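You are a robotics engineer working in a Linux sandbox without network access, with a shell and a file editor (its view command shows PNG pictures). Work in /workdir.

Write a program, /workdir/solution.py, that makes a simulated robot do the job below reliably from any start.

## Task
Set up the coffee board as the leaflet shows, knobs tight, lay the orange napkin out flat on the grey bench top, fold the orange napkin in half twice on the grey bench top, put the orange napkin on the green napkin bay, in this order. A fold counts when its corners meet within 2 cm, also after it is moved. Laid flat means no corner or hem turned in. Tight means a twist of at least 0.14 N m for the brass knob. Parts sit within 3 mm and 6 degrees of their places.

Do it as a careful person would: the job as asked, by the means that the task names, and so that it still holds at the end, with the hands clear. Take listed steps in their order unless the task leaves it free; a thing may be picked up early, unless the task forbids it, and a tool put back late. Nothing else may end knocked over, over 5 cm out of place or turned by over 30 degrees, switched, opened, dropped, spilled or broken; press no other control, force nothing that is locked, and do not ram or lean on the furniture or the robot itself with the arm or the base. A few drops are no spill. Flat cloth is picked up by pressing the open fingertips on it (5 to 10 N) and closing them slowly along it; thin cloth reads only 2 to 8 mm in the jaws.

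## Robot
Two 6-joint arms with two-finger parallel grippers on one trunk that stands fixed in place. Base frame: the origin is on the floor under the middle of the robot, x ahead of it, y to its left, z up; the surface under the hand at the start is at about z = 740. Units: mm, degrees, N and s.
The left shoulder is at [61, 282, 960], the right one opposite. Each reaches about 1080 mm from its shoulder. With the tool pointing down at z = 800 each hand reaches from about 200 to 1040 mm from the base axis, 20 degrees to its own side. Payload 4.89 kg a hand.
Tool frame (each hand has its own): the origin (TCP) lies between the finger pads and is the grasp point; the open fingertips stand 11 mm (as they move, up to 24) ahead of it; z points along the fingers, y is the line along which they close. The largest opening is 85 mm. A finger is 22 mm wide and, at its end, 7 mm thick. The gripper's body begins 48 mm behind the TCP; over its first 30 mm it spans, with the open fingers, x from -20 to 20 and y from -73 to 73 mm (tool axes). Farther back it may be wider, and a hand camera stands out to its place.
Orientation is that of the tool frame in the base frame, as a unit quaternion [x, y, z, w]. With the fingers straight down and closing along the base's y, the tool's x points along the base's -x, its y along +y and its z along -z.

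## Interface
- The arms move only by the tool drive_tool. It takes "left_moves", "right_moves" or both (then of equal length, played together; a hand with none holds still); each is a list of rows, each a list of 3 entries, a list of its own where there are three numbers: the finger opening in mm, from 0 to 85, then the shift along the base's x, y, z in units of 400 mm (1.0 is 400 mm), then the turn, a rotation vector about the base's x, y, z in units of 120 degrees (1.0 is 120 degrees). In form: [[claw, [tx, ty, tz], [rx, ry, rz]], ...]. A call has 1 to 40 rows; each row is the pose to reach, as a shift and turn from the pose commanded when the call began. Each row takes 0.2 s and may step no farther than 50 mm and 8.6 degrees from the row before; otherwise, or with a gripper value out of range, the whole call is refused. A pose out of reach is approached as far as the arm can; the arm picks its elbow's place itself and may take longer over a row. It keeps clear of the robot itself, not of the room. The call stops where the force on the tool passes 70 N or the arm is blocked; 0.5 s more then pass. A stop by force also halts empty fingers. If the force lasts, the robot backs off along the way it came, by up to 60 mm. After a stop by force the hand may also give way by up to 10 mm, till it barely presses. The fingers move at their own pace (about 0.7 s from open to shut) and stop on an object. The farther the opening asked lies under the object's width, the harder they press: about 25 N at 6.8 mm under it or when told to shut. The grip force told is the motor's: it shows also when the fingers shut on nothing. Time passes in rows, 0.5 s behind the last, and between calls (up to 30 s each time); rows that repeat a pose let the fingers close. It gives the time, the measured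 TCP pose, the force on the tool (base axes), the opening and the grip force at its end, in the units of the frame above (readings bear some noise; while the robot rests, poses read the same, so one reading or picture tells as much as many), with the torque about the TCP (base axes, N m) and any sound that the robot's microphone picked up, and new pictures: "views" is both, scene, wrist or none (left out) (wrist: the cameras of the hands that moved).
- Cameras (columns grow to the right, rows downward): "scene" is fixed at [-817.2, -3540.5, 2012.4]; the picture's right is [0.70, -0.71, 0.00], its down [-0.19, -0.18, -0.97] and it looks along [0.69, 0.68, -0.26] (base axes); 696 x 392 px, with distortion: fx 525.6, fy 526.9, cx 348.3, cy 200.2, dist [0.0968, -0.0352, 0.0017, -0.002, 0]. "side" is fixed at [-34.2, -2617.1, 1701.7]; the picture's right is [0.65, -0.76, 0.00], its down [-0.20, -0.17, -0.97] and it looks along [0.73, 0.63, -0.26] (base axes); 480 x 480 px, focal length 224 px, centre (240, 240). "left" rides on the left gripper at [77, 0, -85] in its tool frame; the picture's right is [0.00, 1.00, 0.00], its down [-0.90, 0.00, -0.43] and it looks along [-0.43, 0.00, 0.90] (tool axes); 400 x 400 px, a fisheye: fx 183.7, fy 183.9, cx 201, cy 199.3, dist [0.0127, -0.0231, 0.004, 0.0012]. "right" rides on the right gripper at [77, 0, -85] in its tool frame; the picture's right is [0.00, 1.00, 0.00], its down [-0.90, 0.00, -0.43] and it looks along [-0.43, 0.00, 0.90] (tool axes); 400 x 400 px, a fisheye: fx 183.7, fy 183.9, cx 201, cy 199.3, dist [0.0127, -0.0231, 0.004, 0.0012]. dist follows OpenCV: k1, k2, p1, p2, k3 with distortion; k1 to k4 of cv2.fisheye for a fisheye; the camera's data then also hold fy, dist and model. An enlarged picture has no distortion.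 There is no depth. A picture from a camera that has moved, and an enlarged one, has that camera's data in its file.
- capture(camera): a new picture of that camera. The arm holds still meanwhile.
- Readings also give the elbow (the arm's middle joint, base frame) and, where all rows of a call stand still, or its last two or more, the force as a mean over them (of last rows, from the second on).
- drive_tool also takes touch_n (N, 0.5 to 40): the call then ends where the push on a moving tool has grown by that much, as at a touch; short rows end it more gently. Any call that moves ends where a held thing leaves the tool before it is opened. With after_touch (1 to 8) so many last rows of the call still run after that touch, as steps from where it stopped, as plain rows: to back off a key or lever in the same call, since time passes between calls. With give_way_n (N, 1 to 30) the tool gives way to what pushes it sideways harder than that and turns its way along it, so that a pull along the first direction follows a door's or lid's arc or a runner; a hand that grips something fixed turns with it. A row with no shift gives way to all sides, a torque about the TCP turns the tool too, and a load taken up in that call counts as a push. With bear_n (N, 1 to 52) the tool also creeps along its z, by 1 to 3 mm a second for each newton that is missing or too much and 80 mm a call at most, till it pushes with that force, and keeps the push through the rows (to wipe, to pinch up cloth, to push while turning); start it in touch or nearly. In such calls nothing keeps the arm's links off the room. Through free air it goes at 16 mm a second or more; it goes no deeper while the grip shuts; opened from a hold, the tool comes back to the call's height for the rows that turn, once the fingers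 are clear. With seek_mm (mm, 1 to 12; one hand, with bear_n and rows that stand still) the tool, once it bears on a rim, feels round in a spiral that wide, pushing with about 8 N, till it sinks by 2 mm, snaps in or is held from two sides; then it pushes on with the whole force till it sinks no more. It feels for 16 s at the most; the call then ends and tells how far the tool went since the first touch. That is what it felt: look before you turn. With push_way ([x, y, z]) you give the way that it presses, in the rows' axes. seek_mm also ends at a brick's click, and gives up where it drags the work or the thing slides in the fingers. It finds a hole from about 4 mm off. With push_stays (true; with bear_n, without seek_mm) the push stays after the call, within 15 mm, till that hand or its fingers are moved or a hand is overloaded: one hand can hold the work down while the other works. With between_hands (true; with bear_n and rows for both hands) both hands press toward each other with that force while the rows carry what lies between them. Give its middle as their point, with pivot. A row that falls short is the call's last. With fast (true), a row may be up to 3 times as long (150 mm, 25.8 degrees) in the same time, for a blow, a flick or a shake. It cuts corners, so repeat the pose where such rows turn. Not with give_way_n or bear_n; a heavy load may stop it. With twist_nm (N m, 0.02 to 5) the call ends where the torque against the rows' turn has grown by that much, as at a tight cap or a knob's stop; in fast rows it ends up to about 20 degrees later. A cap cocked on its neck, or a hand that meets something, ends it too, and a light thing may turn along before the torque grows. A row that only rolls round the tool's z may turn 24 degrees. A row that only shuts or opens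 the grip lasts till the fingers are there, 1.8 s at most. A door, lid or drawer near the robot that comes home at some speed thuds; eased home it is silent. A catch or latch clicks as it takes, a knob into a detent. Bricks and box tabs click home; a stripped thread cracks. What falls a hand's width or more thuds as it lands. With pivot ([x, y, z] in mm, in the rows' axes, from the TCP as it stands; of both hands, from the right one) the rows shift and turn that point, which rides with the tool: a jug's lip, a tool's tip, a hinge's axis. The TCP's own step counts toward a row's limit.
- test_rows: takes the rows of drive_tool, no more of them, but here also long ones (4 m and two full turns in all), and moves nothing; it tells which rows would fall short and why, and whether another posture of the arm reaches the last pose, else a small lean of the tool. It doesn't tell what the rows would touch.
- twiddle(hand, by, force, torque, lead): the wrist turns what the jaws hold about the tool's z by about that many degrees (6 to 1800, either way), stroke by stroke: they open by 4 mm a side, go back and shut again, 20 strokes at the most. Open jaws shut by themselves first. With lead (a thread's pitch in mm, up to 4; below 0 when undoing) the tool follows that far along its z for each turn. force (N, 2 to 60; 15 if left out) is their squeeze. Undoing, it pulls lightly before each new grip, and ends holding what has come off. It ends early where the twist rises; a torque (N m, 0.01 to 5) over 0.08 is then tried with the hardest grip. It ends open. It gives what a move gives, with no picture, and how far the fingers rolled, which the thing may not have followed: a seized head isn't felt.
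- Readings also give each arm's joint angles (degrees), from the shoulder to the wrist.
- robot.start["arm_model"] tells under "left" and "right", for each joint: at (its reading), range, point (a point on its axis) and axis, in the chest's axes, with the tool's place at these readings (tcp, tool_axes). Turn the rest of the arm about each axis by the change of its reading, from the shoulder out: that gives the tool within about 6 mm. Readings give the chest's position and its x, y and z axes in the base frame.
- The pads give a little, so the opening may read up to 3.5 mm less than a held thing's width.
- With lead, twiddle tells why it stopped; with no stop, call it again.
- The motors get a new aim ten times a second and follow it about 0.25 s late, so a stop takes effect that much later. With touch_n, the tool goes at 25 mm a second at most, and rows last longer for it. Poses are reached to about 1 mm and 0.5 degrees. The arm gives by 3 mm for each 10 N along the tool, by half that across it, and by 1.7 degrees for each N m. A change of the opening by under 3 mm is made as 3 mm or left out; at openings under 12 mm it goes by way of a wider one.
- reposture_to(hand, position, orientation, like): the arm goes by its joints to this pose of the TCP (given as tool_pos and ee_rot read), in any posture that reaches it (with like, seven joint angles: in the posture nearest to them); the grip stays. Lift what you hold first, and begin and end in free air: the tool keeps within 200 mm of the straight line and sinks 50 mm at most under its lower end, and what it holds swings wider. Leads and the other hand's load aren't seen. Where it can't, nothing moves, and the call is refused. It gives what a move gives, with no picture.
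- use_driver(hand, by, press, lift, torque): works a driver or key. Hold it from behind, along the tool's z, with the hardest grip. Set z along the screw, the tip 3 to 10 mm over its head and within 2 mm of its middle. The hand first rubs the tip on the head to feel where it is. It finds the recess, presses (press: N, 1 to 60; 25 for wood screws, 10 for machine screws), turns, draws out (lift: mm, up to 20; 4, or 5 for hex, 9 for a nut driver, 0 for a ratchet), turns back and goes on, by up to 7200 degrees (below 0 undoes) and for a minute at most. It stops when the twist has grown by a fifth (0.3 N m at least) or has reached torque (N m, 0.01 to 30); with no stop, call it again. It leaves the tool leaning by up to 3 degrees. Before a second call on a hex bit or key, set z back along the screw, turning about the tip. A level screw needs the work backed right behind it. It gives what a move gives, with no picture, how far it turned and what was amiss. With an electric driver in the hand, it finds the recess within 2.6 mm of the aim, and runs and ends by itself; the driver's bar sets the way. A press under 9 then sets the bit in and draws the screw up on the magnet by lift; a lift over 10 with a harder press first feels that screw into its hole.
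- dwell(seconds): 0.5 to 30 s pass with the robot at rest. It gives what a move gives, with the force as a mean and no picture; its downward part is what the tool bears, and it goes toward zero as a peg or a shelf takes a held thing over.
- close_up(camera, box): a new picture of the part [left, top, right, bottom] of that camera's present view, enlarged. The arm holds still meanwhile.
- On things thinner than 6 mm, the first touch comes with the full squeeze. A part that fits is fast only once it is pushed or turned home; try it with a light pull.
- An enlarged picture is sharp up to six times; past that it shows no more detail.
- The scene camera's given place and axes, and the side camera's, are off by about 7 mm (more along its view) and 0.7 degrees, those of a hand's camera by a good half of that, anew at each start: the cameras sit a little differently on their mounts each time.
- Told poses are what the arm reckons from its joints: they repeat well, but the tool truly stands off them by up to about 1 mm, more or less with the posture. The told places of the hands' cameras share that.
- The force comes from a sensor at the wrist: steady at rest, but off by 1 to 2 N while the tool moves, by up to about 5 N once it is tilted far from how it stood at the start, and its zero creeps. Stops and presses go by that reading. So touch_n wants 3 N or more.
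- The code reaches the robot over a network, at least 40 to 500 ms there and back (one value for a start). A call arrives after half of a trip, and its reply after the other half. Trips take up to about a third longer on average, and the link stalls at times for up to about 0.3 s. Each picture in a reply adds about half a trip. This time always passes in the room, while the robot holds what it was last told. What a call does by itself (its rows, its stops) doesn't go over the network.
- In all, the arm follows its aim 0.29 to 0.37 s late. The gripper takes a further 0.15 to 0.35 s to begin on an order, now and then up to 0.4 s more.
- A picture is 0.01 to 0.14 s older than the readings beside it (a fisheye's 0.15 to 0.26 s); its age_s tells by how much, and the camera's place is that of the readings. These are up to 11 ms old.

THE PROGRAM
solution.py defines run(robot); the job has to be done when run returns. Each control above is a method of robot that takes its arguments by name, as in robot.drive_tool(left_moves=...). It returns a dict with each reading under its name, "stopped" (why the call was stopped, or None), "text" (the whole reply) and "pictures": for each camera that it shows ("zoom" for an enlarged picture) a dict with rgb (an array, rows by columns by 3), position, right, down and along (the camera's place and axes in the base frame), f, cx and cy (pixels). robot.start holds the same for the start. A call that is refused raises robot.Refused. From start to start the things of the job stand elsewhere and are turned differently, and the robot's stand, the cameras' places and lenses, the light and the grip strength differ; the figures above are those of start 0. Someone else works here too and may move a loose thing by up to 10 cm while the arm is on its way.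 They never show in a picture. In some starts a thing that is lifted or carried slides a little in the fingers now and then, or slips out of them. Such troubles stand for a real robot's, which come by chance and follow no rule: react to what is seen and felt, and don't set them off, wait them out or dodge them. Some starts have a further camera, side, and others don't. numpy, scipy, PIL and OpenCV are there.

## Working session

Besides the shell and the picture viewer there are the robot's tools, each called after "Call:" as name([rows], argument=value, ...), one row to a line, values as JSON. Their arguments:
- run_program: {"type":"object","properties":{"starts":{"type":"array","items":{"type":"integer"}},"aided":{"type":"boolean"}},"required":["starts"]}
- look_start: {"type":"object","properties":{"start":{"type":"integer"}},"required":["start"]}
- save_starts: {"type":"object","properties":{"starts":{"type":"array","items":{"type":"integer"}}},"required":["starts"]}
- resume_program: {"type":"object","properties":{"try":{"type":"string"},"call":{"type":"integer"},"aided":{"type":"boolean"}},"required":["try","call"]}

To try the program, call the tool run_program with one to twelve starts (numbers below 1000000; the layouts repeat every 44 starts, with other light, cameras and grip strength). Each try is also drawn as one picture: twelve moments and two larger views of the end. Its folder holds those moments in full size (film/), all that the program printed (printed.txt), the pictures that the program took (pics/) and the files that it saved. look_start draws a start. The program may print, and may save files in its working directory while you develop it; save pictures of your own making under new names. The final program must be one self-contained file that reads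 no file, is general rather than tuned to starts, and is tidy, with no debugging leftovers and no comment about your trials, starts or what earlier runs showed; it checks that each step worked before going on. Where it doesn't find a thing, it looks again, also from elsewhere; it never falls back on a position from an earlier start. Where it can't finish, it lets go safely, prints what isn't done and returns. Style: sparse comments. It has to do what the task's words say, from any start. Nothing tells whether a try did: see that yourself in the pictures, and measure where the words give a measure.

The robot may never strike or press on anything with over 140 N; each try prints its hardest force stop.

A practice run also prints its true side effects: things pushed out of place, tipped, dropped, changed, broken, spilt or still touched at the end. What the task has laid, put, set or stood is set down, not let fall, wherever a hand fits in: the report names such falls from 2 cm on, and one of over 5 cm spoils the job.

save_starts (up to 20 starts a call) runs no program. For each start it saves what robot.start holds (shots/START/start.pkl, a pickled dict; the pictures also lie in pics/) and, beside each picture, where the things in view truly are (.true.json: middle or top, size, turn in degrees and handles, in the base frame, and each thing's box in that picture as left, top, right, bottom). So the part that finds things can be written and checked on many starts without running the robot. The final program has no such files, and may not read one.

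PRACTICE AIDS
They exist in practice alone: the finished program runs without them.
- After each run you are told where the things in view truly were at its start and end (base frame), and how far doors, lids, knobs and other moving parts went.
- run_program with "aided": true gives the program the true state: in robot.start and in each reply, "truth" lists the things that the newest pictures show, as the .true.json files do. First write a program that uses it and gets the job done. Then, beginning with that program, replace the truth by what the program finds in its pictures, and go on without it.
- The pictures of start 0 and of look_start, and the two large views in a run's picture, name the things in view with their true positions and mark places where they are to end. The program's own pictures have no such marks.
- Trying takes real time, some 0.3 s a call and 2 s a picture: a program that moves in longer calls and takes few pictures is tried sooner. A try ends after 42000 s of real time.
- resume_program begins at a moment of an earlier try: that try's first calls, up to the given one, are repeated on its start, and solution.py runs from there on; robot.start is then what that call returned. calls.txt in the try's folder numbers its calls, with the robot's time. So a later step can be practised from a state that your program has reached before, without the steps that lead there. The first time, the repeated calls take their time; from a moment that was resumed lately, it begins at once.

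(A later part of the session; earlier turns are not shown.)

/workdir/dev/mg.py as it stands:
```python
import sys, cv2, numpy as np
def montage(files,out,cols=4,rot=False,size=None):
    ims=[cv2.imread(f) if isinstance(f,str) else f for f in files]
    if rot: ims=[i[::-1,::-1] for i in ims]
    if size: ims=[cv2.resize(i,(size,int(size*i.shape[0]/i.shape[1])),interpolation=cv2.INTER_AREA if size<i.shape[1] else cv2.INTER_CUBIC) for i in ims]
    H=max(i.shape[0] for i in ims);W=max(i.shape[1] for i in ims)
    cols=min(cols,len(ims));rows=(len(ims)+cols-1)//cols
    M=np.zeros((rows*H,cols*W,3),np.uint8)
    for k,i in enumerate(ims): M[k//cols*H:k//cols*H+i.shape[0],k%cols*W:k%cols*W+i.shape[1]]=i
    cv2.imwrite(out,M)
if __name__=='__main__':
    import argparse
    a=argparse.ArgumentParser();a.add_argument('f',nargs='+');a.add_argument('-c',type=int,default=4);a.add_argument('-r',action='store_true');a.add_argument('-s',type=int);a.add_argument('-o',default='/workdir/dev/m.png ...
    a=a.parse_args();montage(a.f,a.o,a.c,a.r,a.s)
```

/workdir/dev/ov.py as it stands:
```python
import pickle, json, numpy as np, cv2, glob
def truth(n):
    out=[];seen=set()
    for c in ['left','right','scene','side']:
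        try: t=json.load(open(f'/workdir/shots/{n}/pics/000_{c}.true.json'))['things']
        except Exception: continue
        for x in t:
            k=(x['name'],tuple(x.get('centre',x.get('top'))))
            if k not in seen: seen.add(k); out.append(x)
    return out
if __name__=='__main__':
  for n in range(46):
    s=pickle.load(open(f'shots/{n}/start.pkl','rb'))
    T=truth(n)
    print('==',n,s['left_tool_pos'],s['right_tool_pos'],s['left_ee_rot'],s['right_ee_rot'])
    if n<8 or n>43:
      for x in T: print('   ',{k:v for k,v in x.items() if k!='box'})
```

```bash
cd /workdir; cat src/g_board.py
```

```text
# ---------------------------------------------------------------- handling rigid parts

SLANTS = (0, 8, -8, 15, -15, 22, -22)


def clearing(kind):
    """The opening with which the fingers pass the thing."""
    return min(85.0, kind.width + 14)


def holds(hand, kind):
    return hand.claw < kind.width and abs(hand.width - kind.width + 1.0) < 3.5


def tool(hand):
    return Place(hand.pos, hand.rot)


def grip_point(scene, kind, place, turn):
    inset = min(15.0, (kind.height - kind.depth) / 2)
    centre = place.world(kind.aside + (kind.depth + inset) * UP)
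    pos = centre - frame(*turn).apply((tip(kind.width) - inset) * UP)
    lean, floor = np.radians(abs(turn[1])), BENCH + 1.5
    if place.lean > 12 and kind.upright is not BRIDGE:
        # Beside a fallen thing, the fingertips must stay above whatever lies lower than its axis.
        tips = pos + frame(*turn).apply(dots((-11, 11), np.linspace(-1, 1, 7) * (clearing(kind) / 2 + 13), tip(kind.width)))
        for other in [other for other in scene.things if other.place.lean < 3]:
            tops = (other.place.pos[2] + other.kind.solids[:, 5])[other.gaps(tips)[0].min(0) < 3]
            floor = max([floor, *tops[tops < centre[2] - 3] + 0.8])
        if (norm((scene.cloth - pos)[:, :2]) < kind.width / 2 + 22).any():
            floor = max(floor, kind.hull(place)[:, 2].min() + 5)
    return at(pos, max(pos[2], floor + tip(kind.width) * np.cos(lean) + 11 * np.sin(lean)))


def grips(scene, hand, thing, place, tilts=(0,), spare=12):
    """The ways in which the hand can hold the thing at this place, as (cost, side, turn, tilt against its axis)."""
    kind, ways = thing.kind, []
    facing = place.yaw if kind.period or place.lean < 1 else heading(place.axis)
    for side, flip, tilt in itertools.product(kind.sides or range(0, 180, 15), (0, 180), tilts):
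        yaw = wrap(facing + side + flip)
        turn, askew = (yaw, wrap(tilt + place.tilt(yaw))), abs(place.axis @ way(yaw + 90))
        if kind.upright is BRIDGE and askew > 0.1:
            turn, askew = turn_of(place.rot * frame(side + flip, tilt)), 0.0
        pos = grip_point(scene, kind, place, turn)
        if askew < (0.4 if kind.width < 60 else 0.1) and abs(turn[1]) < 53 and hand.reaches(pos, turn, spare) and hand.reaches(pos + 70 * UP, turn, 1):
            points = body(hand, pos, turn, clearing(kind))
            cost = scene.crowding(points, [thing]) + 8 * scene.on_cloth(points) * (abs(turn[1]) > 25)
            for miss in thing.missed if place is thing.place else ():
                alike = (frame(*miss).inv() * frame(*turn)).as_matrix().diagonal()
                cost += (alike[2] > 0.95) * ((alike[1] > 0.95) + 1.5 * (abs(alike[1]) > 0.95))
            if cost < np.inf:
                ways.append((cost + abs(turn[1]) / 150 + (yaw / 600) ** 2 + 20 * askew ** 2, side + flip, turn, tilt))
    return ways


def pairing(kind, takes, puts):
    """The cheapest way to take and put with one grip, as (cost, turn to take, turn to put)."""
    pairs = [(take[0] + put[0], take[2], put[2]) for take in takes for put in puts
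             if take[3] == put[3] and (not kind.period or abs(wrap(take[1] - put[1], kind.period)) < 1)]
    return min(pairs, default=(np.inf,))


def free_spots(scene, thing, hand, yaw):
    """Bare spots of the bench where the hand could stand the thing, the near and roomy first."""
    spots = Grid((scene.front + 50, -300), (900, 760), 20).points(BENCH).reshape(-1, 3)
    room = scene.room_for(thing, spots, yaw)
    order = np.argsort(norm(spots - thing.place.pos) / 25 - np.minimum(room, 50))
    return [spots[k] for k in order if room[k] > 6 and hand.reaches(spots[k] + 100 * UP, (0, 0), 30)]


def cheapest(options):
    best = min(options, key=lambda option: option[0], default=[np.inf])
    return best[1:] if best[0] < np.inf else None


def route(scene, thing, goal):
    """The grips, hand and place for the next leg; a thing beyond one hand's reach goes by a free spot on the bench."""
    kind, hands, tilts = thing.kind, scene.bot.hands, (0, 15, -15, 30, -30, 42, -42)
    puts = {hand: grips(scene, hand, thing, goal, spare=25) for hand in hands}
    options = [(*pairing(kind, grips(scene, hand, thing, thing.place), puts[hand]), hand, goal) for hand in hands]
    for hand in hands if min(option[0] for option in options) > 1.6 else ():
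        takes = grips(scene, hand, thing, thing.place, tilts)
        leaning, tried = {take[3] for take in sorted(takes)[:8]}, []
        if takes and kind is not KNOB:
            cost, *turns = pairing(kind, takes, grips(scene, hand, thing, goal, tilts[1:5], 25))
            options.append((cost + 1.0, *turns, hand, goal))
        for spot in free_spots(scene, thing, hand, goal.yaw) if takes else ():
            rest = Place(spot, goal.yaw)
            if len(tried) < 5 and all(norm(spot - other) > 35 for other in tried):
                onward = min(pairing(kind, grips(scene, last, thing, rest, spare=25), puts[last])[0] for last in hands)
                if onward < np.inf:
                    cost, *turns = pairing(kind, takes, grips(scene, hand, thing, rest, leaning))
                    options.append((cost + onward + (2.5 if kind is POST else 0.6), *turns, hand, rest))
                    tried.append(spot)
    return cheapest(options)


def righting(scene, thing, goal):
    """The grips, hand and place that stand a fallen thing up, or else lay it where that can be done."""
    kind, options = thing.kind, []
    standing, lying = (np.outer((1, -1), tilts).ravel() for tilts in ((15, 30, 38, 45, 52), (70, 90, 110, 133)))
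    for hand in scene.bot.hands:
        takes, spots = grips(scene, hand, thing, thing.place, [0, *standing, *lying]), []
        for spot in free_spots(scene, thing, hand, goal.yaw) if takes else ():
            spots += [spot] * (len(spots) < 6 and all(norm(spot - other) > 70 for other in spots))
        rests = [(0, Place(spot, goal.yaw)) for spot in spots] + [(-2, goal)] * (kind is POST)
        for spot, yaw, lean in itertools.product(spots, (90, -90), kind.upright.leans[1:2]):
            rest = Place(spot, yaw) * resting(kind, lean)
            if scene.room(kind.hull(rest), [thing]).min() > 5:
                rests += [(3 + min(grips(scene, hand, thing, rest, standing), default=[np.inf])[0], rest)]
        for extra, rest in rests:
            cost, *turns = pairing(kind, takes, grips(scene, hand, thing, rest, {take[3] for take in takes}, 25))
            options.append((cost + extra + norm(rest.pos - thing.place.pos) / 1500, *turns, hand, rest))
    return cheapest(options)


def lower(hand, goal, turn, step=5.0, touch=5.0):
    """Down to the goal, ending early at a touch; tells how much of the way is left."""
    if "left the tool" in (hand.go((goal, turn), step=step, touch_n=touch)["stopped"] or ""):
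        raise Trouble("the held thing slipped out")
    return hand.pos[2] - goal[2]


def take(scene, hand, thing, turn):
    """Looks at the thing from just above, grips and lifts it; False where it has to be planned anew."""
    kind = thing.kind
    pos, rise = grip_point(scene, kind, thing.place, turn), kind.height - kind.depth + 32
    back = -frame(*turn).apply(UP) if turn[2:] or kind is BRIDGE_END else UP
    travel(scene, hand, pos + rise * back, turn, 85)
    place = pinpoint(hand, kind, thing.place, 8, True)
    if place is None:
        refind(scene, thing)
        return False
    log(' seen', kind.name, place.pos, 'moved', place.pos - thing.place.pos, versus(scene.bot, kind.name, place))  #dev
    turned = wrap(place.yaw - thing.place.yaw) if kind.period else 0.0
    moved, thing.place = norm(place.pos - thing.place.pos), place
    if moved > 4 or abs(turned) > 8:
        return False
    turn = (turn[0] + turned, *turn[1:])
    pos = grip_point(scene, kind, place, turn)
    guarded(hand.go((pos + (rise - 22) * back, turn, clearing(kind)), (None,), (None,)))
    if lower(hand, pos, turn) < 2.5:
        hand.grip(max(kind.width - 8, 0))
    log(' gripped', kind.name, hand.width, hand.pos - pos, hand.force, scene.bot.now[hand.name + '_grasp_force'])  #dev
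    if not holds(hand, kind):
        thing.missed.append(turn)
        withdraw(hand, kind)
        return False
    thing.held = tool(hand).inverse() * place
    axis, centred = thing.held.axis, thing.held.pos - thing.held.world(kind.aside) * [0, 1, 0]
    thing.gripped = thing.held = Place(centred, Rot.from_rotvec(np.cross(axis, axis * [1, 0, 1])) * thing.held.rot)
    guarded(hand.go((hand.pos + 28 * UP,), step=10))
    return True


def withdraw(hand, kind):
    hand.grip(clearing(kind))
    guarded(hand.go((hand.pos + (kind.height - kind.depth + 32) * UP,), (None, None, 85), (None,), (None,), step=20))


def check_hold(hand, thing, most=12):
    """Measures how the thing sits in the fingers now, for it may have slid down in them by up to so much more."""
    kind, first, last = thing.kind, tool(hand) * thing.gripped, tool(hand) * thing.held
    if not holds(hand, kind):
        raise Trouble(f"the {kind.name} slipped out")
    view = close_up(hand, np.r_[kind.hull(last, 6), kind.hull(last) - most * UP, kind.hull(last) + 4 * UP])
    starts = [Place(first.pos - by * UP, first.rot) for by in range(-9 * (kind is POST), 19, 3)]
    starts += [Place(last.pos - by * UP, last.rot) for by in np.arange(0, most, 3)]
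    slack, axes = [0.7, 0.5, 1.2, 1, 1.2, 3 * (kind is MUG)], tool(hand)
    if kind is LID:
        # Held by its short knob, it tips between the pads where its plug meets the rim.
        slack, axes = [0.15, 0.3, 1.2, 0.3, 2.5, 0], tool(hand) * Place((tip(kind.width) - 5) * UP)
        starts += [axes * Place(np.zeros(3), Rot.from_euler("y", by, degrees=True)) * axes.inverse() * last for by in (-9, -5, 5, 9)]
    places = [fit(kind.edges, start, [view], slack, (2, 1.2, 0.7, 0.5), axes) for start in starts]
    thing.place = max(places, key=lambda place: support(kind.edges, place, view) - min(norm(place.pos - last.pos), 14) / 200)
    if support(kind.edges, thing.place, view) < 0.62 and most < min(kind.height - kind.depth, 34):
        return check_hold(hand, thing, min(kind.height - kind.depth, 34))
    keep('held_' + kind.name.replace(' ', '_'), view, (thing.place.pos, thing.place.rot.as_quat()))  #dev
    log(' held', kind.name, hand.width, 'change', thing.place.pos - first.pos, (thing.place.rot * first.rot.inv()).as_rotvec(degrees=True), support(kind.edges, thing.place, view), versus(hand.bot, kind.name, thing.place))  #dev
    thing.held = tool(hand).inverse() * thing.place


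def aim(thing, goal, yaw):
    """The tool pose, near this yaw, that brings the held thing level onto the goal."""
    axis = thing.held.rot.apply(UP)
    tilt = wrap(np.degrees(np.arctan2(-axis[0], -axis[2])) + goal.tilt(yaw))
    if thing.kind.period:
        yaw += wrap(goal.yaw - Place(np.zeros(3), frame(yaw, tilt) * thing.held.rot).yaw, thing.kind.period)
    return goal.pos - frame(yaw, tilt).apply(thing.held.pos), (yaw, tilt)


def hover(scene, hand, thing, goal, yaw, height):
    pos, turn = aim(thing, goal, yaw)
    travel(scene, hand, pos + height * UP, turn, load=thing)
    check_hold(hand, thing)


def descend(hand, thing, goal, entry):
    """Lets the held thing down until it bears; tells how far above the goal it then stands."""
    pos, turn = aim(thing, goal, hand.turn[0])
    level = max(hand.pos[2] + 3, pos[2] + entry + 3)
    guarded(hand.go((at(hand.pos, level),), (at(pos, level), turn), (None,)))
    if level < pos[2] + entry + 6 or lower(hand, pos + (entry + 4) * UP, turn) < 2:
        for _ in range(3):
            if entry and norm((hand.pos - pos)[:2]) > 0.25:
                hand.shift(at(pos - hand.pos, 0), 2)
        lower(hand, pos - 5 * UP, turn, 0.8 if entry in range(1, 20) else 1.5, 3.5)
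    if hand.pos[2] - pos[2] > entry + 2 or thing.kind is LID:
        check_hold(hand, thing, np.clip(hand.pos[2] - pos[2] - entry + 6, 12, 36))
    thing.place = tool(hand) * thing.held
    log(' down', thing.kind.name, thing.place.pos - goal.pos, hand.force, versus(hand.bot, thing.kind.name, thing.place))  #dev
    return thing.place.pos[2] - goal.pos[2]


def hemmed_in(hand):
    """Whether the held thing meets a wall on either side, as it does in its socket."""
    across, forces = hand.rot.apply([0, 1, 0]), []
    hand.shift(3 * UP, 2)
    for by in (2, -4, 2):
        hand.shift(by * across, 3)
        hand.shift([0, 0, 0], 2)
        forces.append(hand.force @ across)
    hand.shift(-2 * UP, 2)
    log(' hemmed', np.array(forces))  #dev
    return abs(forces[1] - forces[0]) > 2


def set_down(scene, hand, thing, rest, yaw):
    """Stands the held thing on a bare spot of the bench."""
    for attempt in range(5):
        hover(scene, hand, thing, rest, yaw, 40)
        scene.note_cloth(picture(hand))
        if scene.room_for(thing, rest.pos, rest.yaw) > 0:
            if descend(hand, thing, rest, 0) < (3 if rest.lean < 1 else 12) or attempt > 1:
                if rest.lean < 1:
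                    thing.kind, thing.place = thing.kind.upright, Place(at(thing.place.pos, BENCH), thing.place.yaw)
                thing.missed = []
                return withdraw(hand, thing.kind)
            scene.cloth = np.r_[scene.cloth, [rest.pos]]
        rest, yaw = next_spot(scene, hand, thing), hand.turn[0]
    raise Lost(f"there is no bare spot for the {thing.kind.name}")


def next_spot(scene, hand, thing):
    """A bare place for the held thing: upright if the hand can manage that, else as it lies in the fingers."""
    kind, place, spots = thing.kind, thing.place, free_spots(scene, thing, hand, thing.place.yaw)
    foot = place.pos - at(kind.middle(place), kind.hull(place)[:, 2].min())
    for rest in [Place(spot, place.yaw) for spot in spots] + [Place(spot + foot, place.rot) for spot in spots]:
        pos, turn = aim(thing, rest, hand.turn[0])
        if hand.reaches(pos, turn) and scene.crowding(body(hand, pos + 3 * UP, turn, clearing(kind)), [thing]) < 1:
            if scene.room(kind.hull(rest), [thing]).min() > 3:
                return rest
    raise Lost(f"there is no bare spot for the {kind.name}")


def check_board(scene, hand):
    """Where the board lies as seen from the hand's present pose."""
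    board = scene.one(BOARD)
    view = close_up(hand, board.place.world(dots((-15, 200), (-105, 105), 16)))
    place = fit(BOARD.edges, board.place, [view], doubt(BOARD, 2, 1, 1, 0.2), (5, 3, 2, 1.2, 0.8, 0.5))
    keep('board', view, (place.pos, place.rot.as_quat()))  #dev
    log(' board', place.pos - board.place.pos, place.yaw - board.place.yaw, place.lean, support(BOARD.edges, place, view))  #dev
    if support(BOARD.edges, place, view) < 0.35:
        return None
    place = Place(at(place.pos, BENCH), place.yaw)
    if norm(place.pos - board.place.pos) > 1.5:
        scene.move_board(place)
    return place


def offset_of(hand, edges, place):
    """How far a part that is to take another stands off its place on the board."""
    points = place.world(np.concatenate([edge(place.local(hand.pos)) for edge in edges])[:, 0])
    view = close_up(hand, points[:, None] + ring(np.zeros(3), 12, 4))
    starts = [Place(place.pos + shift, place.rot) for shift in (np.zeros(3), *ring(np.zeros(3), 1.8, 6))]
    found = max((fit(edges, start, [view], [1.5, 1.5, 0, 0, 0, 0], (1.5, 1, 0.7, 0.5)) for start in starts),
                key=lambda found: support(edges, found, view) - norm(found.pos - place.pos) / 40)
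    keep('guide', view, (found.pos, found.rot.as_quat()))  #dev
    log(' guide', found.pos - place.pos, support(edges, found, view))  #dev
    return (found.pos - place.pos) * (support(edges, found, view) > 0.5)


def insert(scene, hand, thing, seat, yaw, entry, guide):
    """Carries the held thing over its seat and feels for the way in; tells whether it went home."""
    kind = thing.kind
    pecks = sorted(dots(range(-3, 4), range(-2, 3), 0), key=lambda peck: np.hypot(peck[0], 1.6 * peck[1]))
    for attempt in range(4):
        hover(scene, hand, thing, scene.one(BOARD).place * seat, yaw, entry + 32)
        board, yaw = check_board(scene, hand), hand.turn[0]
        if board is None:
            return False
        goal = board * seat
        if guide is not None:
            goal.pos += offset_of(hand, STUD if guide.kind is POST else guide.kind.edges, board * guide.seat)
        for peck in [pecks[max(attempt - 1, 0)]] if kind is KNOB else pecks[:11 + 8 * attempt]:
            nudge = spin(yaw).apply(peck) * (0.8 if kind in (POST, LID) else 1.3)
            left = descend(hand, thing, Place(goal.pos + nudge, goal.rot), entry)
            if kind is LID and thing.place.lean > 3.5:
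                continue
            if left < np.clip(entry / 2 - 1.5, 2, 10) and (kind is not POST or hemmed_in(hand)):
                log(' in', kind.name, attempt, peck)  #dev
                return True
            if not entry / 2 < left < entry + 3:
                break
        if kind is KNOB:
            # It may have caught the thread, and would then pull the post out.
            guarded(hand.go((None, (yaw + 60, hand.turn[1]))))
        if abs(hand.turn[1]) > 35:
            break
    return False


def screw_down(hand):
    """Turns a knob that sits on its stud until it is tight."""
    for _ in range(7):
        reply = hand.bot.call("twiddle", hand=hand.name, by=1800, force=20, torque=0.2, lead=1.0)
        hand.claw, hand.turn[0] = hand.width, heading(hand.rot.apply([-1, 0, 0]))
        log(' twiddle', reply['stopped'], reply.get('fingers rolled'), hand.pos, reply.get('sound'))  #dev
        said = reply["stopped"] or ""
        twist = re.search(r"about (\d+\.\d+) N m", said)
        if "torque asked for" in said or twist and float(twist[1]) > 0.165:
            return
        if "nothing" in said:
            raise Trouble("the knob came off its stud")
    print("Not confirmed: one knob did not reach the full twist.")


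def sits_right(scene, hand, thing, goal):
    """Looks at a part that has been let go, if need be from more sides; a cocked lid can seem level from one."""
    kind, proofs = thing.kind, 0
    thing.place = goal
    for swing in (0, 80, -160):
        if swing:
            turn = (hand.turn[0] + swing, 0)
            travel(scene, hand, within_reach(hand, goal.pos + (kind.height + 70) * UP, turn), turn, 85)
        place = pinpoint(hand, kind, goal, 5, True)
        if place is not None:
            log(' after', kind.name, place.pos - goal.pos, wrap(place.yaw - goal.yaw, kind.period or 1), versus(scene.bot, kind.name, goal))  #dev
            thing.place = place
            proofs += norm(place.pos - goal.pos) < 2.6 and abs(wrap(place.yaw - goal.yaw, kind.period or 1)) < 5 and place.lean < 4
            if proofs > (kind is LID):
                return True
            if place.lean > 7:
                break
    return False


def relocate(scene, thing, rests):
    """Stands a thing on the handiest of these places; one that comes to lie otherwise meanwhile is left to the caller."""
    kind, lying, tilts = thing.kind.upright, thing.kind, SLANTS if thing.kind is BRIDGE_END else (0, 15, 30)
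    for _ in range(6):
        if thing.kind is not lying:
            return
        takes = {hand: grips(scene, hand, thing, thing.place, tilts) for hand in scene.bot.hands}
        plan = cheapest([(*pairing(kind, takes[hand], grips(scene, hand, thing, rest, tilts)), hand, rest)
                         for hand in scene.bot.hands for rest in rests])
        if plan is None:
            break
        taking, putting, hand, rest = plan
        try:
            park(scene, hand.other)
            if take(scene, hand, thing, taking):
                thing.home = thing.home or thing.place
                set_down(scene, hand, thing, rest, putting[0])
                thing.place = pinpoint(hand, kind, thing.place, 8, True) or thing.place
                log('relocated', kind.name, thing.place.pos, thing.place.yaw, 'for', rest.pos, rest.yaw, 'from', thing.home.pos, thing.home.yaw)  #dev
                if norm(thing.place.pos - rest.pos) < 15:
                    return
        except Trouble:
            log(' trouble', why())  #dev
            make_safe(scene, hand, thing, rest)
    raise Lost(f"the {kind.name} could not be moved")


def draw_out(scene, thing):
    """Takes a fallen thing that is hemmed in anywhere along it, a knob also by its faces, and lays it farther off as it lies."""
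    kind, bearing, options = thing.kind, heading(thing.place.axis), []
    hull, middle = kind.hull(thing.place), kind.middle(thing.place)
    nips = [(thing.place.world(share * kind.height * UP), bearing, kind.width) for share in (0.1, 0.3, 0.5, 0.7)]
    nips += [(middle + by * way(bearing + 90), bearing + 90, kind.height) for by in (0, -7, 7) if kind.upright is KNOB]
    for hand in scene.bot.hands:
        shifts = [spot - at(middle, hull[:, 2].min()) for spot in free_spots(scene, thing, hand, 0)[:60]]
        shifts = sorted(shifts, key=lambda shift: norm(shift) / 20 - min(scene.room(hull + shift, [thing]).min(), 70))[:1]
        for shift, (point, yaw, width), skew, tilt, sink in itertools.product(shifts, nips, (0, 15, 165, 180, 195, 345), SLANTS, (10, 6, 2)):
            turn = (wrap(yaw + skew), tilt)
            pos = point - frame(*turn).apply((tip(width) - sink) * UP)
            if all(hand.reaches(point, turn) for point in (pos, pos + 70 * UP, pos + shift)):
                cost = scene.crowding(body(hand, pos, turn, width + 8), [thing]) + norm(point - middle) / kind.height - sink / 10
                options.append((cost + (abs(tilt) + abs(wrap(skew, 180))) / 40, hand, pos, turn, width, shift))
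    if cheapest(options) is None:
        return False
    hand, pos, turn, width, shift = cheapest(options)
    log('draw out', kind.name, hand.name, pos, turn, width, shift)  #dev
    try:
        park(scene, hand.other)
        travel(scene, hand, pos + 50 * UP, turn, width + 8)
        if lower(hand, pos, turn) < 4 and hand.grip(width - 10) > width - 8:
            thing.held = thing.gripped = tool(hand).inverse() * thing.place
            guarded(hand.go((hand.pos + 28 * UP,), step=10))
            travel(scene, hand, pos + shift + 35 * UP, turn, load=thing)
            lower(hand, pos + shift - 4 * UP, turn, 2.5, 3.5)
            thing.place, thing.missed = tool(hand) * thing.held, []
        withdraw(hand, kind)
    except Trouble:
        log(' trouble', why())  #dev
        make_safe(scene, hand, thing, Place(pos + shift))
    refind(scene, thing)
    return True


def make_room(scene, thing):
    """Stands the nearest loose part farther off, so that the fingers can get at the thing; the bridge itself is lifted out by an end."""
    if thing.place.lean > 12 and thing.kind.width < 60 and draw_out(scene, thing):
        return
    hull, fast = thing.kind.hull(thing.place), [BOARD, LEAFLET, POST] + [HOLDER] * (thing.kind is POST)
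    loose = [other for other in scene.things if other is not thing and other.seat is None
             and other.kind not in fast and other.gaps(hull)[0].min() < 50]
    if thing.kind.upright is BRIDGE:
        kind, thing.kind = thing.kind, BRIDGE_END
        ends = [thing.place * Place(np.zeros(3), by) for by in (0, 180)]
        end = cheapest([(grip[0], end) for end in ends for hand in scene.bot.hands for grip in grips(scene, hand, thing, end, SLANTS)])
        thing.kind, thing.place, loose = (BRIDGE_END, end[0], [thing]) if end else (kind, thing.place, loose)
    if not loose:
        raise Lost(f"neither hand can get at the {thing.kind.name}")
    other = min(loose, key=lambda other: other.gaps(hull)[0].min() - other.kind.height / 4)
    spots = [[spot for spot in free_spots(scene, other, hand, other.place.yaw) if norm(spot - hull).min() > 110] for hand in scene.bot.hands]
    log('make room', other.kind.name)  #dev
    relocate(scene, other, [Place(spot, other.place.yaw) for own in spots for spot in own[:12:3]])


def install(scene, thing, seat, entry, guide=None, final=None):
    """Brings one part to its seat on the board; entry is how deep it goes in, guide the part that takes it."""
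    kind, hand, upset = thing.kind.upright, scene.bot.left, False
    for _ in range(14):
        try:
            goal = scene.one(BOARD).place * seat
            if upset and make_safe(scene, hand, thing, goal) and kind is not KNOB:
                thing.seat = seat
                return
            upset = False
            plan = (righting if thing.kind is not kind or thing.place.lean > 12 else route)(scene, thing, goal)
            if plan is None:
                make_room(scene, thing)
                continue
            taking, putting, hand, rest = plan
            log('route', kind.name, hand.name, np.array(taking), np.array(putting), 'relay' if rest is not goal else '', rest.pos, round(rest.lean))  #dev
            park(scene, hand.other)
            if not take(scene, hand, thing, taking):
                continue
            if rest is not goal:
                set_down(scene, hand, thing, rest, putting[0])
            elif not insert(scene, hand, thing, seat, putting[0], entry, guide):
                set_down(scene, hand, thing, next_spot(scene, hand, thing), hand.turn[0])
                recheck_board(scene, hand)
            else:
                if kind is KNOB:
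                    screw_down(hand)
                withdraw(hand, kind)
                board = check_board(scene, hand) or scene.one(BOARD).place
                if sits_right(scene, hand, thing, board * (final or seat)) or kind is KNOB:
                    thing.seat = final or seat
                    return
        except Trouble:
            log(' trouble', why(), hand.width, hand.pos, [x for x in true(scene.bot, {v: k for k, v in _NM.items()}[kind.name])])  #dev
            upset = True
    raise Lost(f"the {kind.name} could not be put in its place")


def make_safe(scene, hand, thing, goal):
    """After a mishap: stands down what the hand still holds and gets clear; tells whether the thing fell into its place."""
    hand.turn[0] = heading(hand.rot.apply([0, 1, 0])) - 90
    if thing.held is not None and holds(hand, thing.kind):
        thing.place = tool(hand) * thing.held
        set_down(scene, hand, thing, next_spot(scene, hand, thing), hand.turn[0])
    else:
        back = at(thing.place.pos - hand.pos, 0)
        astray = hand.claw < thing.kind.width and norm(back) > 25
        withdraw(hand, thing.kind)
        if norm((hand.pos - goal.pos)[:2]) < 25 and thing.kind is thing.kind.upright:
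            if sits_right(scene, hand, thing, goal):
                return True
            if thing.place is goal:
                refind(scene, thing)
        elif astray:
            thing.place = Place(at(hand.pos + unit(back) * min(norm(back) / 2, 120), BENCH))
            refind(scene, thing)
    return False


def recheck_board(scene, hand):
    """Finds the board anew, and moves its parts along with it."""
    board = scene.one(BOARD)
    look_over(scene, hand, board.place.pos - [60, 0, 0])
    chart = Chart(picture(hand), Grid.around(board.place.pos, 380, 2.0))
    _, guess = chart.search(BOARD, Grid.around(board.place.pos, 120, 3.0), yaws=board.place.yaw + np.arange(-12, 13, 3.0))[0]
    view = close_up(hand, np.r_[BOARD.hull(guess, 15), BOARD.hull(board.place)])
    places = [fit(BOARD.edges, start, [view], doubt(BOARD, 6), (7, 5, 3, 2, 1.2, 0.8)) for start in (guess, board.place)]
    place = max(places, key=lambda place: support(BOARD.edges, place, view))
    log(' recheck', guess.pos - board.place.pos, place.pos - board.place.pos, place.yaw - board.place.yaw, support(BOARD.edges, place, view))  #dev
    if support(BOARD.edges, place, view) > 0.4:
        scene.move_board(place)


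def set_up_board(scene):
    """The leaflet's steps: posts, mug, bridge, knobs, dripper, filter, the three pots, the lid."""
    def seat(xy, z):
        return Place(at(xy, z))

    posts = sorted(scene.all(POST), key=lambda post: -post.place.pos[1])
    for post, socket in zip(posts, SOCKETS):
        install(scene, post, seat(socket, 8), 19)
    install(scene, scene.one(MUG), seat(WELLS["mug"], 8), 8)
    install(scene, scene.one(BRIDGE), seat(WELLS["mug"], 118), 20)
    for knob, post, socket in zip(scene.all(KNOB), posts, SOCKETS):
        install(scene, knob, seat(socket, 134.4), 4, post, seat(socket, 128))
    install(scene, scene.one(DRIPPER), seat(WELLS["mug"], 116.5), 12, scene.one(BRIDGE))
    install(scene, scene.one(FILTER), seat(WELLS["mug"], 136), 42)
    for kind in (SUGAR, MILK, GLASS):
        install(scene, scene.one(kind), seat(WELLS[kind.name], 8), 8)
    install(scene, scene.one(LID), seat(WELLS["sugar pot"], 41.7), 7, scene.one(SUGAR))
```

```bash
cd /workdir; grep -h "^ board" runs/085_start*/log.txt | awk '{print $NF}' | sort -n | head -40 | tr '\n' ' '; echo; grep -n "^ board\|^route" runs/085_start147/log.txt | head -50; ls runs/085_start147 | grep board | tail -20; cat dev/lib.py
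```

```text
0.3 0.31 0.32 0.32 0.33 0.33 0.33 0.34 0.34 0.34 0.34 0.34 0.35 0.35 0.35 0.35 0.35 0.37 0.38 0.4 0.4 0.41 0.41 0.41 0.42 0.42 0.43 0.43 0.43 0.43 0.43 0.43 0.44 0.45 0.45 0.45 0.45 0.46 0.46 0.47 
26:route post left [-100.95   30.07] [ 0.49 30.  ]  [814.14 378.14 748.  ] 0
31: board [-0.37  0.93 -0.35] 0.03 0.06 0.85
35: board [-0.27  1.16 -0.17] 0.02 0.07 0.88
38:route post left [-11.22  14.79] [ 0.49 15.  ]  [815.13 263.15 748.  ] 0
43: board [-0.43  0.89  0.02] -0.0 0.04 0.88
48: board [-0.24  0.64 -0.01] -0.04 0.03 0.89
51:route mug left [-99.05   0.  ] [55.49  0.  ]  [814.63 320.64 748.  ] 0
57: board [-0.37  0.64  0.03] -0.01 0.04 0.8
60: board [-0.51  0.77  0.12] -0.04 0.03 0.76
64:route bridge left [-77.06   0.  ] [-89.51   0.  ]  [814.63 320.64 858.  ] 0
71:route knob left [0. 0.] [-59.51   0.  ]  [814.14 378.14 874.4 ] 0
76: board [-0.53  0.62  0.14] -0.02 0.03 0.77
83: board [-0.3   0.88 -0.02] -0.04 0.01 0.75
86:route knob right [ 0. 15.] [15.49 15.  ] relay [ 761. -120.  740.] 0
92:route knob left [15.38  0.  ] [-29.51   0.  ]  [815.13 263.15 874.4 ] 0
97: board [-0.23  0.66  0.12] -0.09 0.03 0.7
104: board [-0.24  0.27 -0.05] -0.08 0.07 0.76
107:route dripper left [0. 0.] [0.49 0.  ]  [814.63 320.64 856.5 ] 0
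112: board [-0.32  0.37  0.  ] -0.1 0.04 0.66
116: board [-0.43  0.57  0.03] -0.07 0.03 0.67
119:route filter left [0. 0.] [-29.51   0.  ]  [814.63 320.64 876.  ] 0
124: board [-0.16  0.75  0.09] -0.02 0.01 0.71
127: board [0.07 0.77 0.03] -0.04 0.02 0.69
130:route sugar pot left [0. 0.] [-44.51   0.  ]  [708.12 380.23 748.  ] 0
135: board [-0.49  0.96  0.33] 0.09 0.06 0.35
138: board [-0.45  0.89  0.29] -0.22 0.08 0.71
141:route milk pot left [60.  0.] [45.49  0.  ]  [708.67 316.23 748.  ] 0
146: board [-0.27  0.36  0.06] -0.04 0.04 0.76
149: board [-0.46  0.68  0.07] -0.03 0.03 0.77
152: board [-0.22  0.68  0.03] 0.02 0.02 0.77
155: board [-0.68  0.71  0.18] 0.07 0.06 0.65
158:route glass left [-30.   0.] [60.49  0.  ]  [709.2  254.23 748.  ] 0
163: board [-1.2   0.35  0.26] 0.09 0.04 0.33
167:route glass left [15.53  0.  ] [60.42  0.  ]  [708.82 255.23 748.  ] 0
172: board [ 0.19 -0.79  0.19] -0.18 0.06 0.33
176:route glass left [0.98 0.  ] [60.43  0.  ]  [708.95 255.26 748.  ] 0
181: board [ 0.22 -0.69  0.05] -0.14 0.04 0.34
185:route glass left [0.73 0.  ] [60.43  0.  ]  [708.82 255.33 748.  ] 0
190: board [ 0.01 -0.83 -0.  ] -0.1 0.05 0.3
194:route glass left [0.13 0.  ] [60.45  0.  ]  [709.14 255.35 748.  ] 0
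199: board [ 0.13 -0.76  0.09] -0.1 0.05 0.35
203:route glass left [0.16 0.  ] [60.44  0.  ]  [709.04 255.19 748.  ] 0
208: board [ 0.21 -0.86  0.3 ] -0.2 0.06 0.31
212:route glass left [0.3 0. ] [60.43  0.  ]  [709.   255.55 748.  ] 0
217: board [ 0.12 -1.14  0.12] -0.17 0.05 0.34
221:route glass left [0.52 0.  ] [60.44  0.  ]  [708.92 255.43 748.  ] 0
226: board [ 0.32 -1.03  0.07] -0.2 0.05 0.34
230:route glass left [0.2 0. ] [60.43  0.  ]  [709.16 255.35 748.  ] 0
235: board [ 0.31 -0.81  0.17] -0.19 0.05 0.32
239:route glass left [0.01 0.  ] [60.44  0.  ]  [709.02 255.31 748.  ] 0
v081_board.pkl
v082_board.pkl
v086_board.pkl
v088_board.pkl
v090_board.pkl
v091_board.pkl
v095_board.pkl
v099_board.pkl
v103_board.pkl
v107_board.pkl
v111_board.pkl
v115_board.pkl
v119_board.pkl
v123_board.pkl
v127_board.pkl
v131_board.pkl
v135_board.pkl
v139_board.pkl
v143_board.pkl
v147_board.pkl
import sys,glob,pickle,json,os
exec(''.join(open(f).read() for f in sorted(glob.glob('/workdir/src/*.py'))))
def trace(*a): pass
def keep(*a): pass
def versus(*a): return ''
def log(*a): print(*a)
np.set_printoptions(precision=2,suppress=True,linewidth=200)
class FH:
    def __init__(s,name): s.name=name; s.white=None; s.mount=np.zeros(6); s.side=1 if name=='left' else -1
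def views(d,pat='*'):
    H={n:FH(n) for n in('left','right')}; out=[]
    for f in sorted(glob.glob(f'{d}/v[0-9][0-9][0-9]_{pat}.pkl')):
        r=pickle.load(open(f,'rb')); h=H[r['hand']]; h.pos,h.rot,h.width=r['tool'][0],Rot.from_quat(r['tool'][1]),r['tool'][2]
        if 'mount' in r:
            h=FH(r['hand']); h.pos,h.rot,h.width=r['tool'][0],Rot.from_quat(r['tool'][1]),r['tool'][2]; h.mount=r['mount']; h.white=r['white']
        v=View(r['data'],h); v.call=r.get('call'); v.tag=r['tag']; v.file=f; v.extra=r.get('extra'); out.append(v)
    return out
def bgr(v,s=1):
    im=np.clip(v.rgb,0,255).astype(np.uint8)[:,:,::-1].copy()
    return cv2.resize(im,None,fx=s,fy=s,interpolation=cv2.INTER_CUBIC) if s!=1 else im
sys.path.insert(0,'/workdir/dev')
from mg import montage
def show(ims,cols=4,out='/workdir/dev/m.png',rot=False,size=None): montage(ims,out,cols,rot,size)
def draw(v,items,s=2,text=None):
    im=bgr(v,s)
    for model,place in items:
        pairs=place.world(outline(model,place,v)); 
        if not len(pairs): continue
        px=v.project(pairs[:,0]); _,_,w,near=match(v,pairs,0.6)
        for p,ok in zip(px,(w>.3)&near):
            cv2.circle(im,tuple(np.round(((p+.5)*s-.5)*8).astype(int)),int(9+2*s),(0,255,0) if ok else (255,0,255),-1,cv2.LINE_AA,3)
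    if text: cv2.putText(im,text,(3,18),0,.55,(255,255,255),3); cv2.putText(im,text,(3,18),0,.55,(0,0,0),1)
    return im
def measure(build,g0,items,slack,reaches=(1.5,1,.7,.5,.5),mount=False,gs=2.0):
    """joint fit of shape parameters; items: list of [place, views]"""
    keys=list(g0); g=np.array([g0[k] for k in keys],float); free=np.flatnonzero(slack)
    for reach in reaches:
        hands=list({id(v.hand):v.hand for _,vs in items for v in vs}.values()) if mount else []
        n=len(g)+len(items)*len(free)+6*len(hands)
        H=np.zeros((n,n)); b=np.zeros(n); rows=[]
        M=build(**dict(zip(keys,g))); Ms=[build(**dict(zip(keys,g+1e-3*np.eye(len(g))[k]))) for k in range(len(g))]
        for i,(pl,vs) in enumerate(items):
            for v in vs:
                v.mounted(v.hand.mount); e=outline(M,pl,v); q,a,w,_=match(v,pl.world(e),reach)
                f=lambda pl,e:((v.project(pl.world(e[:,0]))-q)*a).sum(1)
                r=f(pl,e); J=np.zeros((len(r),n))
                for k,m in enumerate(Ms):
                    e2=outline(m,pl,v)
                    if len(e2)==len(e): J[:,k]=(f(pl,e2)-r)/1e-3
                for j,k in enumerate(free):
                    d=np.eye(6)[k]*.01; J[:,len(g)+i*len(free)+j]=(f(Place(pl.pos+d[:3],Rot.from_rotvec(d[3:],degrees=True)*pl.rot),e)-r)/.01
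                if mount:
                    o=len(g)+len(items)*len(free)+6*[id(h) for h in hands].index(id(v.hand))
                    for k in range(6): v.mounted(v.hand.mount+np.eye(6)[k]*.01); J[:,o+k]=(f(pl,e)-r)/.01
                    v.mounted(v.hand.mount)
                rows.append((J,r,w,np.full(len(r),max(.5,.3*reach*v.focal[0]/norm(pl.pos-v.eye)))))
        J,r,w,wd=[np.concatenate(x) for x in zip(*rows)]; st=np.zeros(n)
        pri=np.r_[np.full(len(g),gs),np.tile(np.array(slack)[free],len(items)),np.tile([3,3,3,.5,.5,.5],len(hands))]**-2.0
        for _ in range(6):
            W=w/(1+((r+J@st)/wd)**2)/(4*wd**2); st=-np.linalg.solve(J.T@(J*W[:,None])+np.diag(pri),J.T@(W*r))
        g+=st[:len(g)]
        for i,it in enumerate(items):
            d=np.zeros(6); d[free]=st[len(g)+i*len(free):len(g)+(i+1)*len(free)]; it[0]=Place(it[0].pos+d[:3],Rot.from_rotvec(d[3:],degrees=True)*it[0].rot)
        for j,h in enumerate(hands): o=len(g)+len(items)*len(free)+6*j; h.mount=h.mount+st[o:o+6]
    for _,vs in items:
        for v in vs: v.mounted(v.hand.mount)
    return dict(zip(keys,np.round(g,2).tolist()))
from ov import truth
def startviews(n):
    s=pickle.load(open(f'/workdir/shots/{n}/start.pkl','rb')); out=[]
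    for k in('left','right'):
        h=FH(k); h.pos,h.rot,h.width=np.array(s[k+'_tool_pos']),Rot.from_quat(s[k+'_ee_rot']),85.
        out.append(View(s['pictures'][k],h))
    return out

KINDS={k.name.replace(' ','_'):k for k in COUNTS}
def checks(d,pat='*',sel=None,cols=6,size=320):
    ims=[]
    for v in views(d,pat):
        k=KINDS.get(v.tag.replace('held_',''))
        if k is None or v.extra is None: continue
        pl=Place(v.extra[0],Rot.from_quat(v.extra[1])); s,c=support(k.edges,pl,v),colouring(k,pl,v)
        if sel and not sel(v,s,c): continue
        ims.append(draw(v,[(k.edges,pl)],1,f'{os.path.basename(v.file)[1:4]} {v.tag} {s:.2f} {c:.2f}'))
    return ims
def picview(run,k,mount=np.zeros(6),white=None,width=85.,name='left'):
    f=glob.glob(f'/workdir/runs/{run}/pics/{k:03d}_*.png')[0]; d=json.load(open(f[:-4]+'.json')); d['rgb']=cv2.imread(f)[:,:,::-1]
    h=FH(name); h.mount=np.array(mount,float); h.white=white if white is not None else np.array([200,190,170.]); h.width=width
    h.pos,h.rot=np.array(d['position'])+[0,0,2000],Rot.identity(); v=View(d,h); v.shows=lambda p:v.inside(v.project(p),4); return v
```

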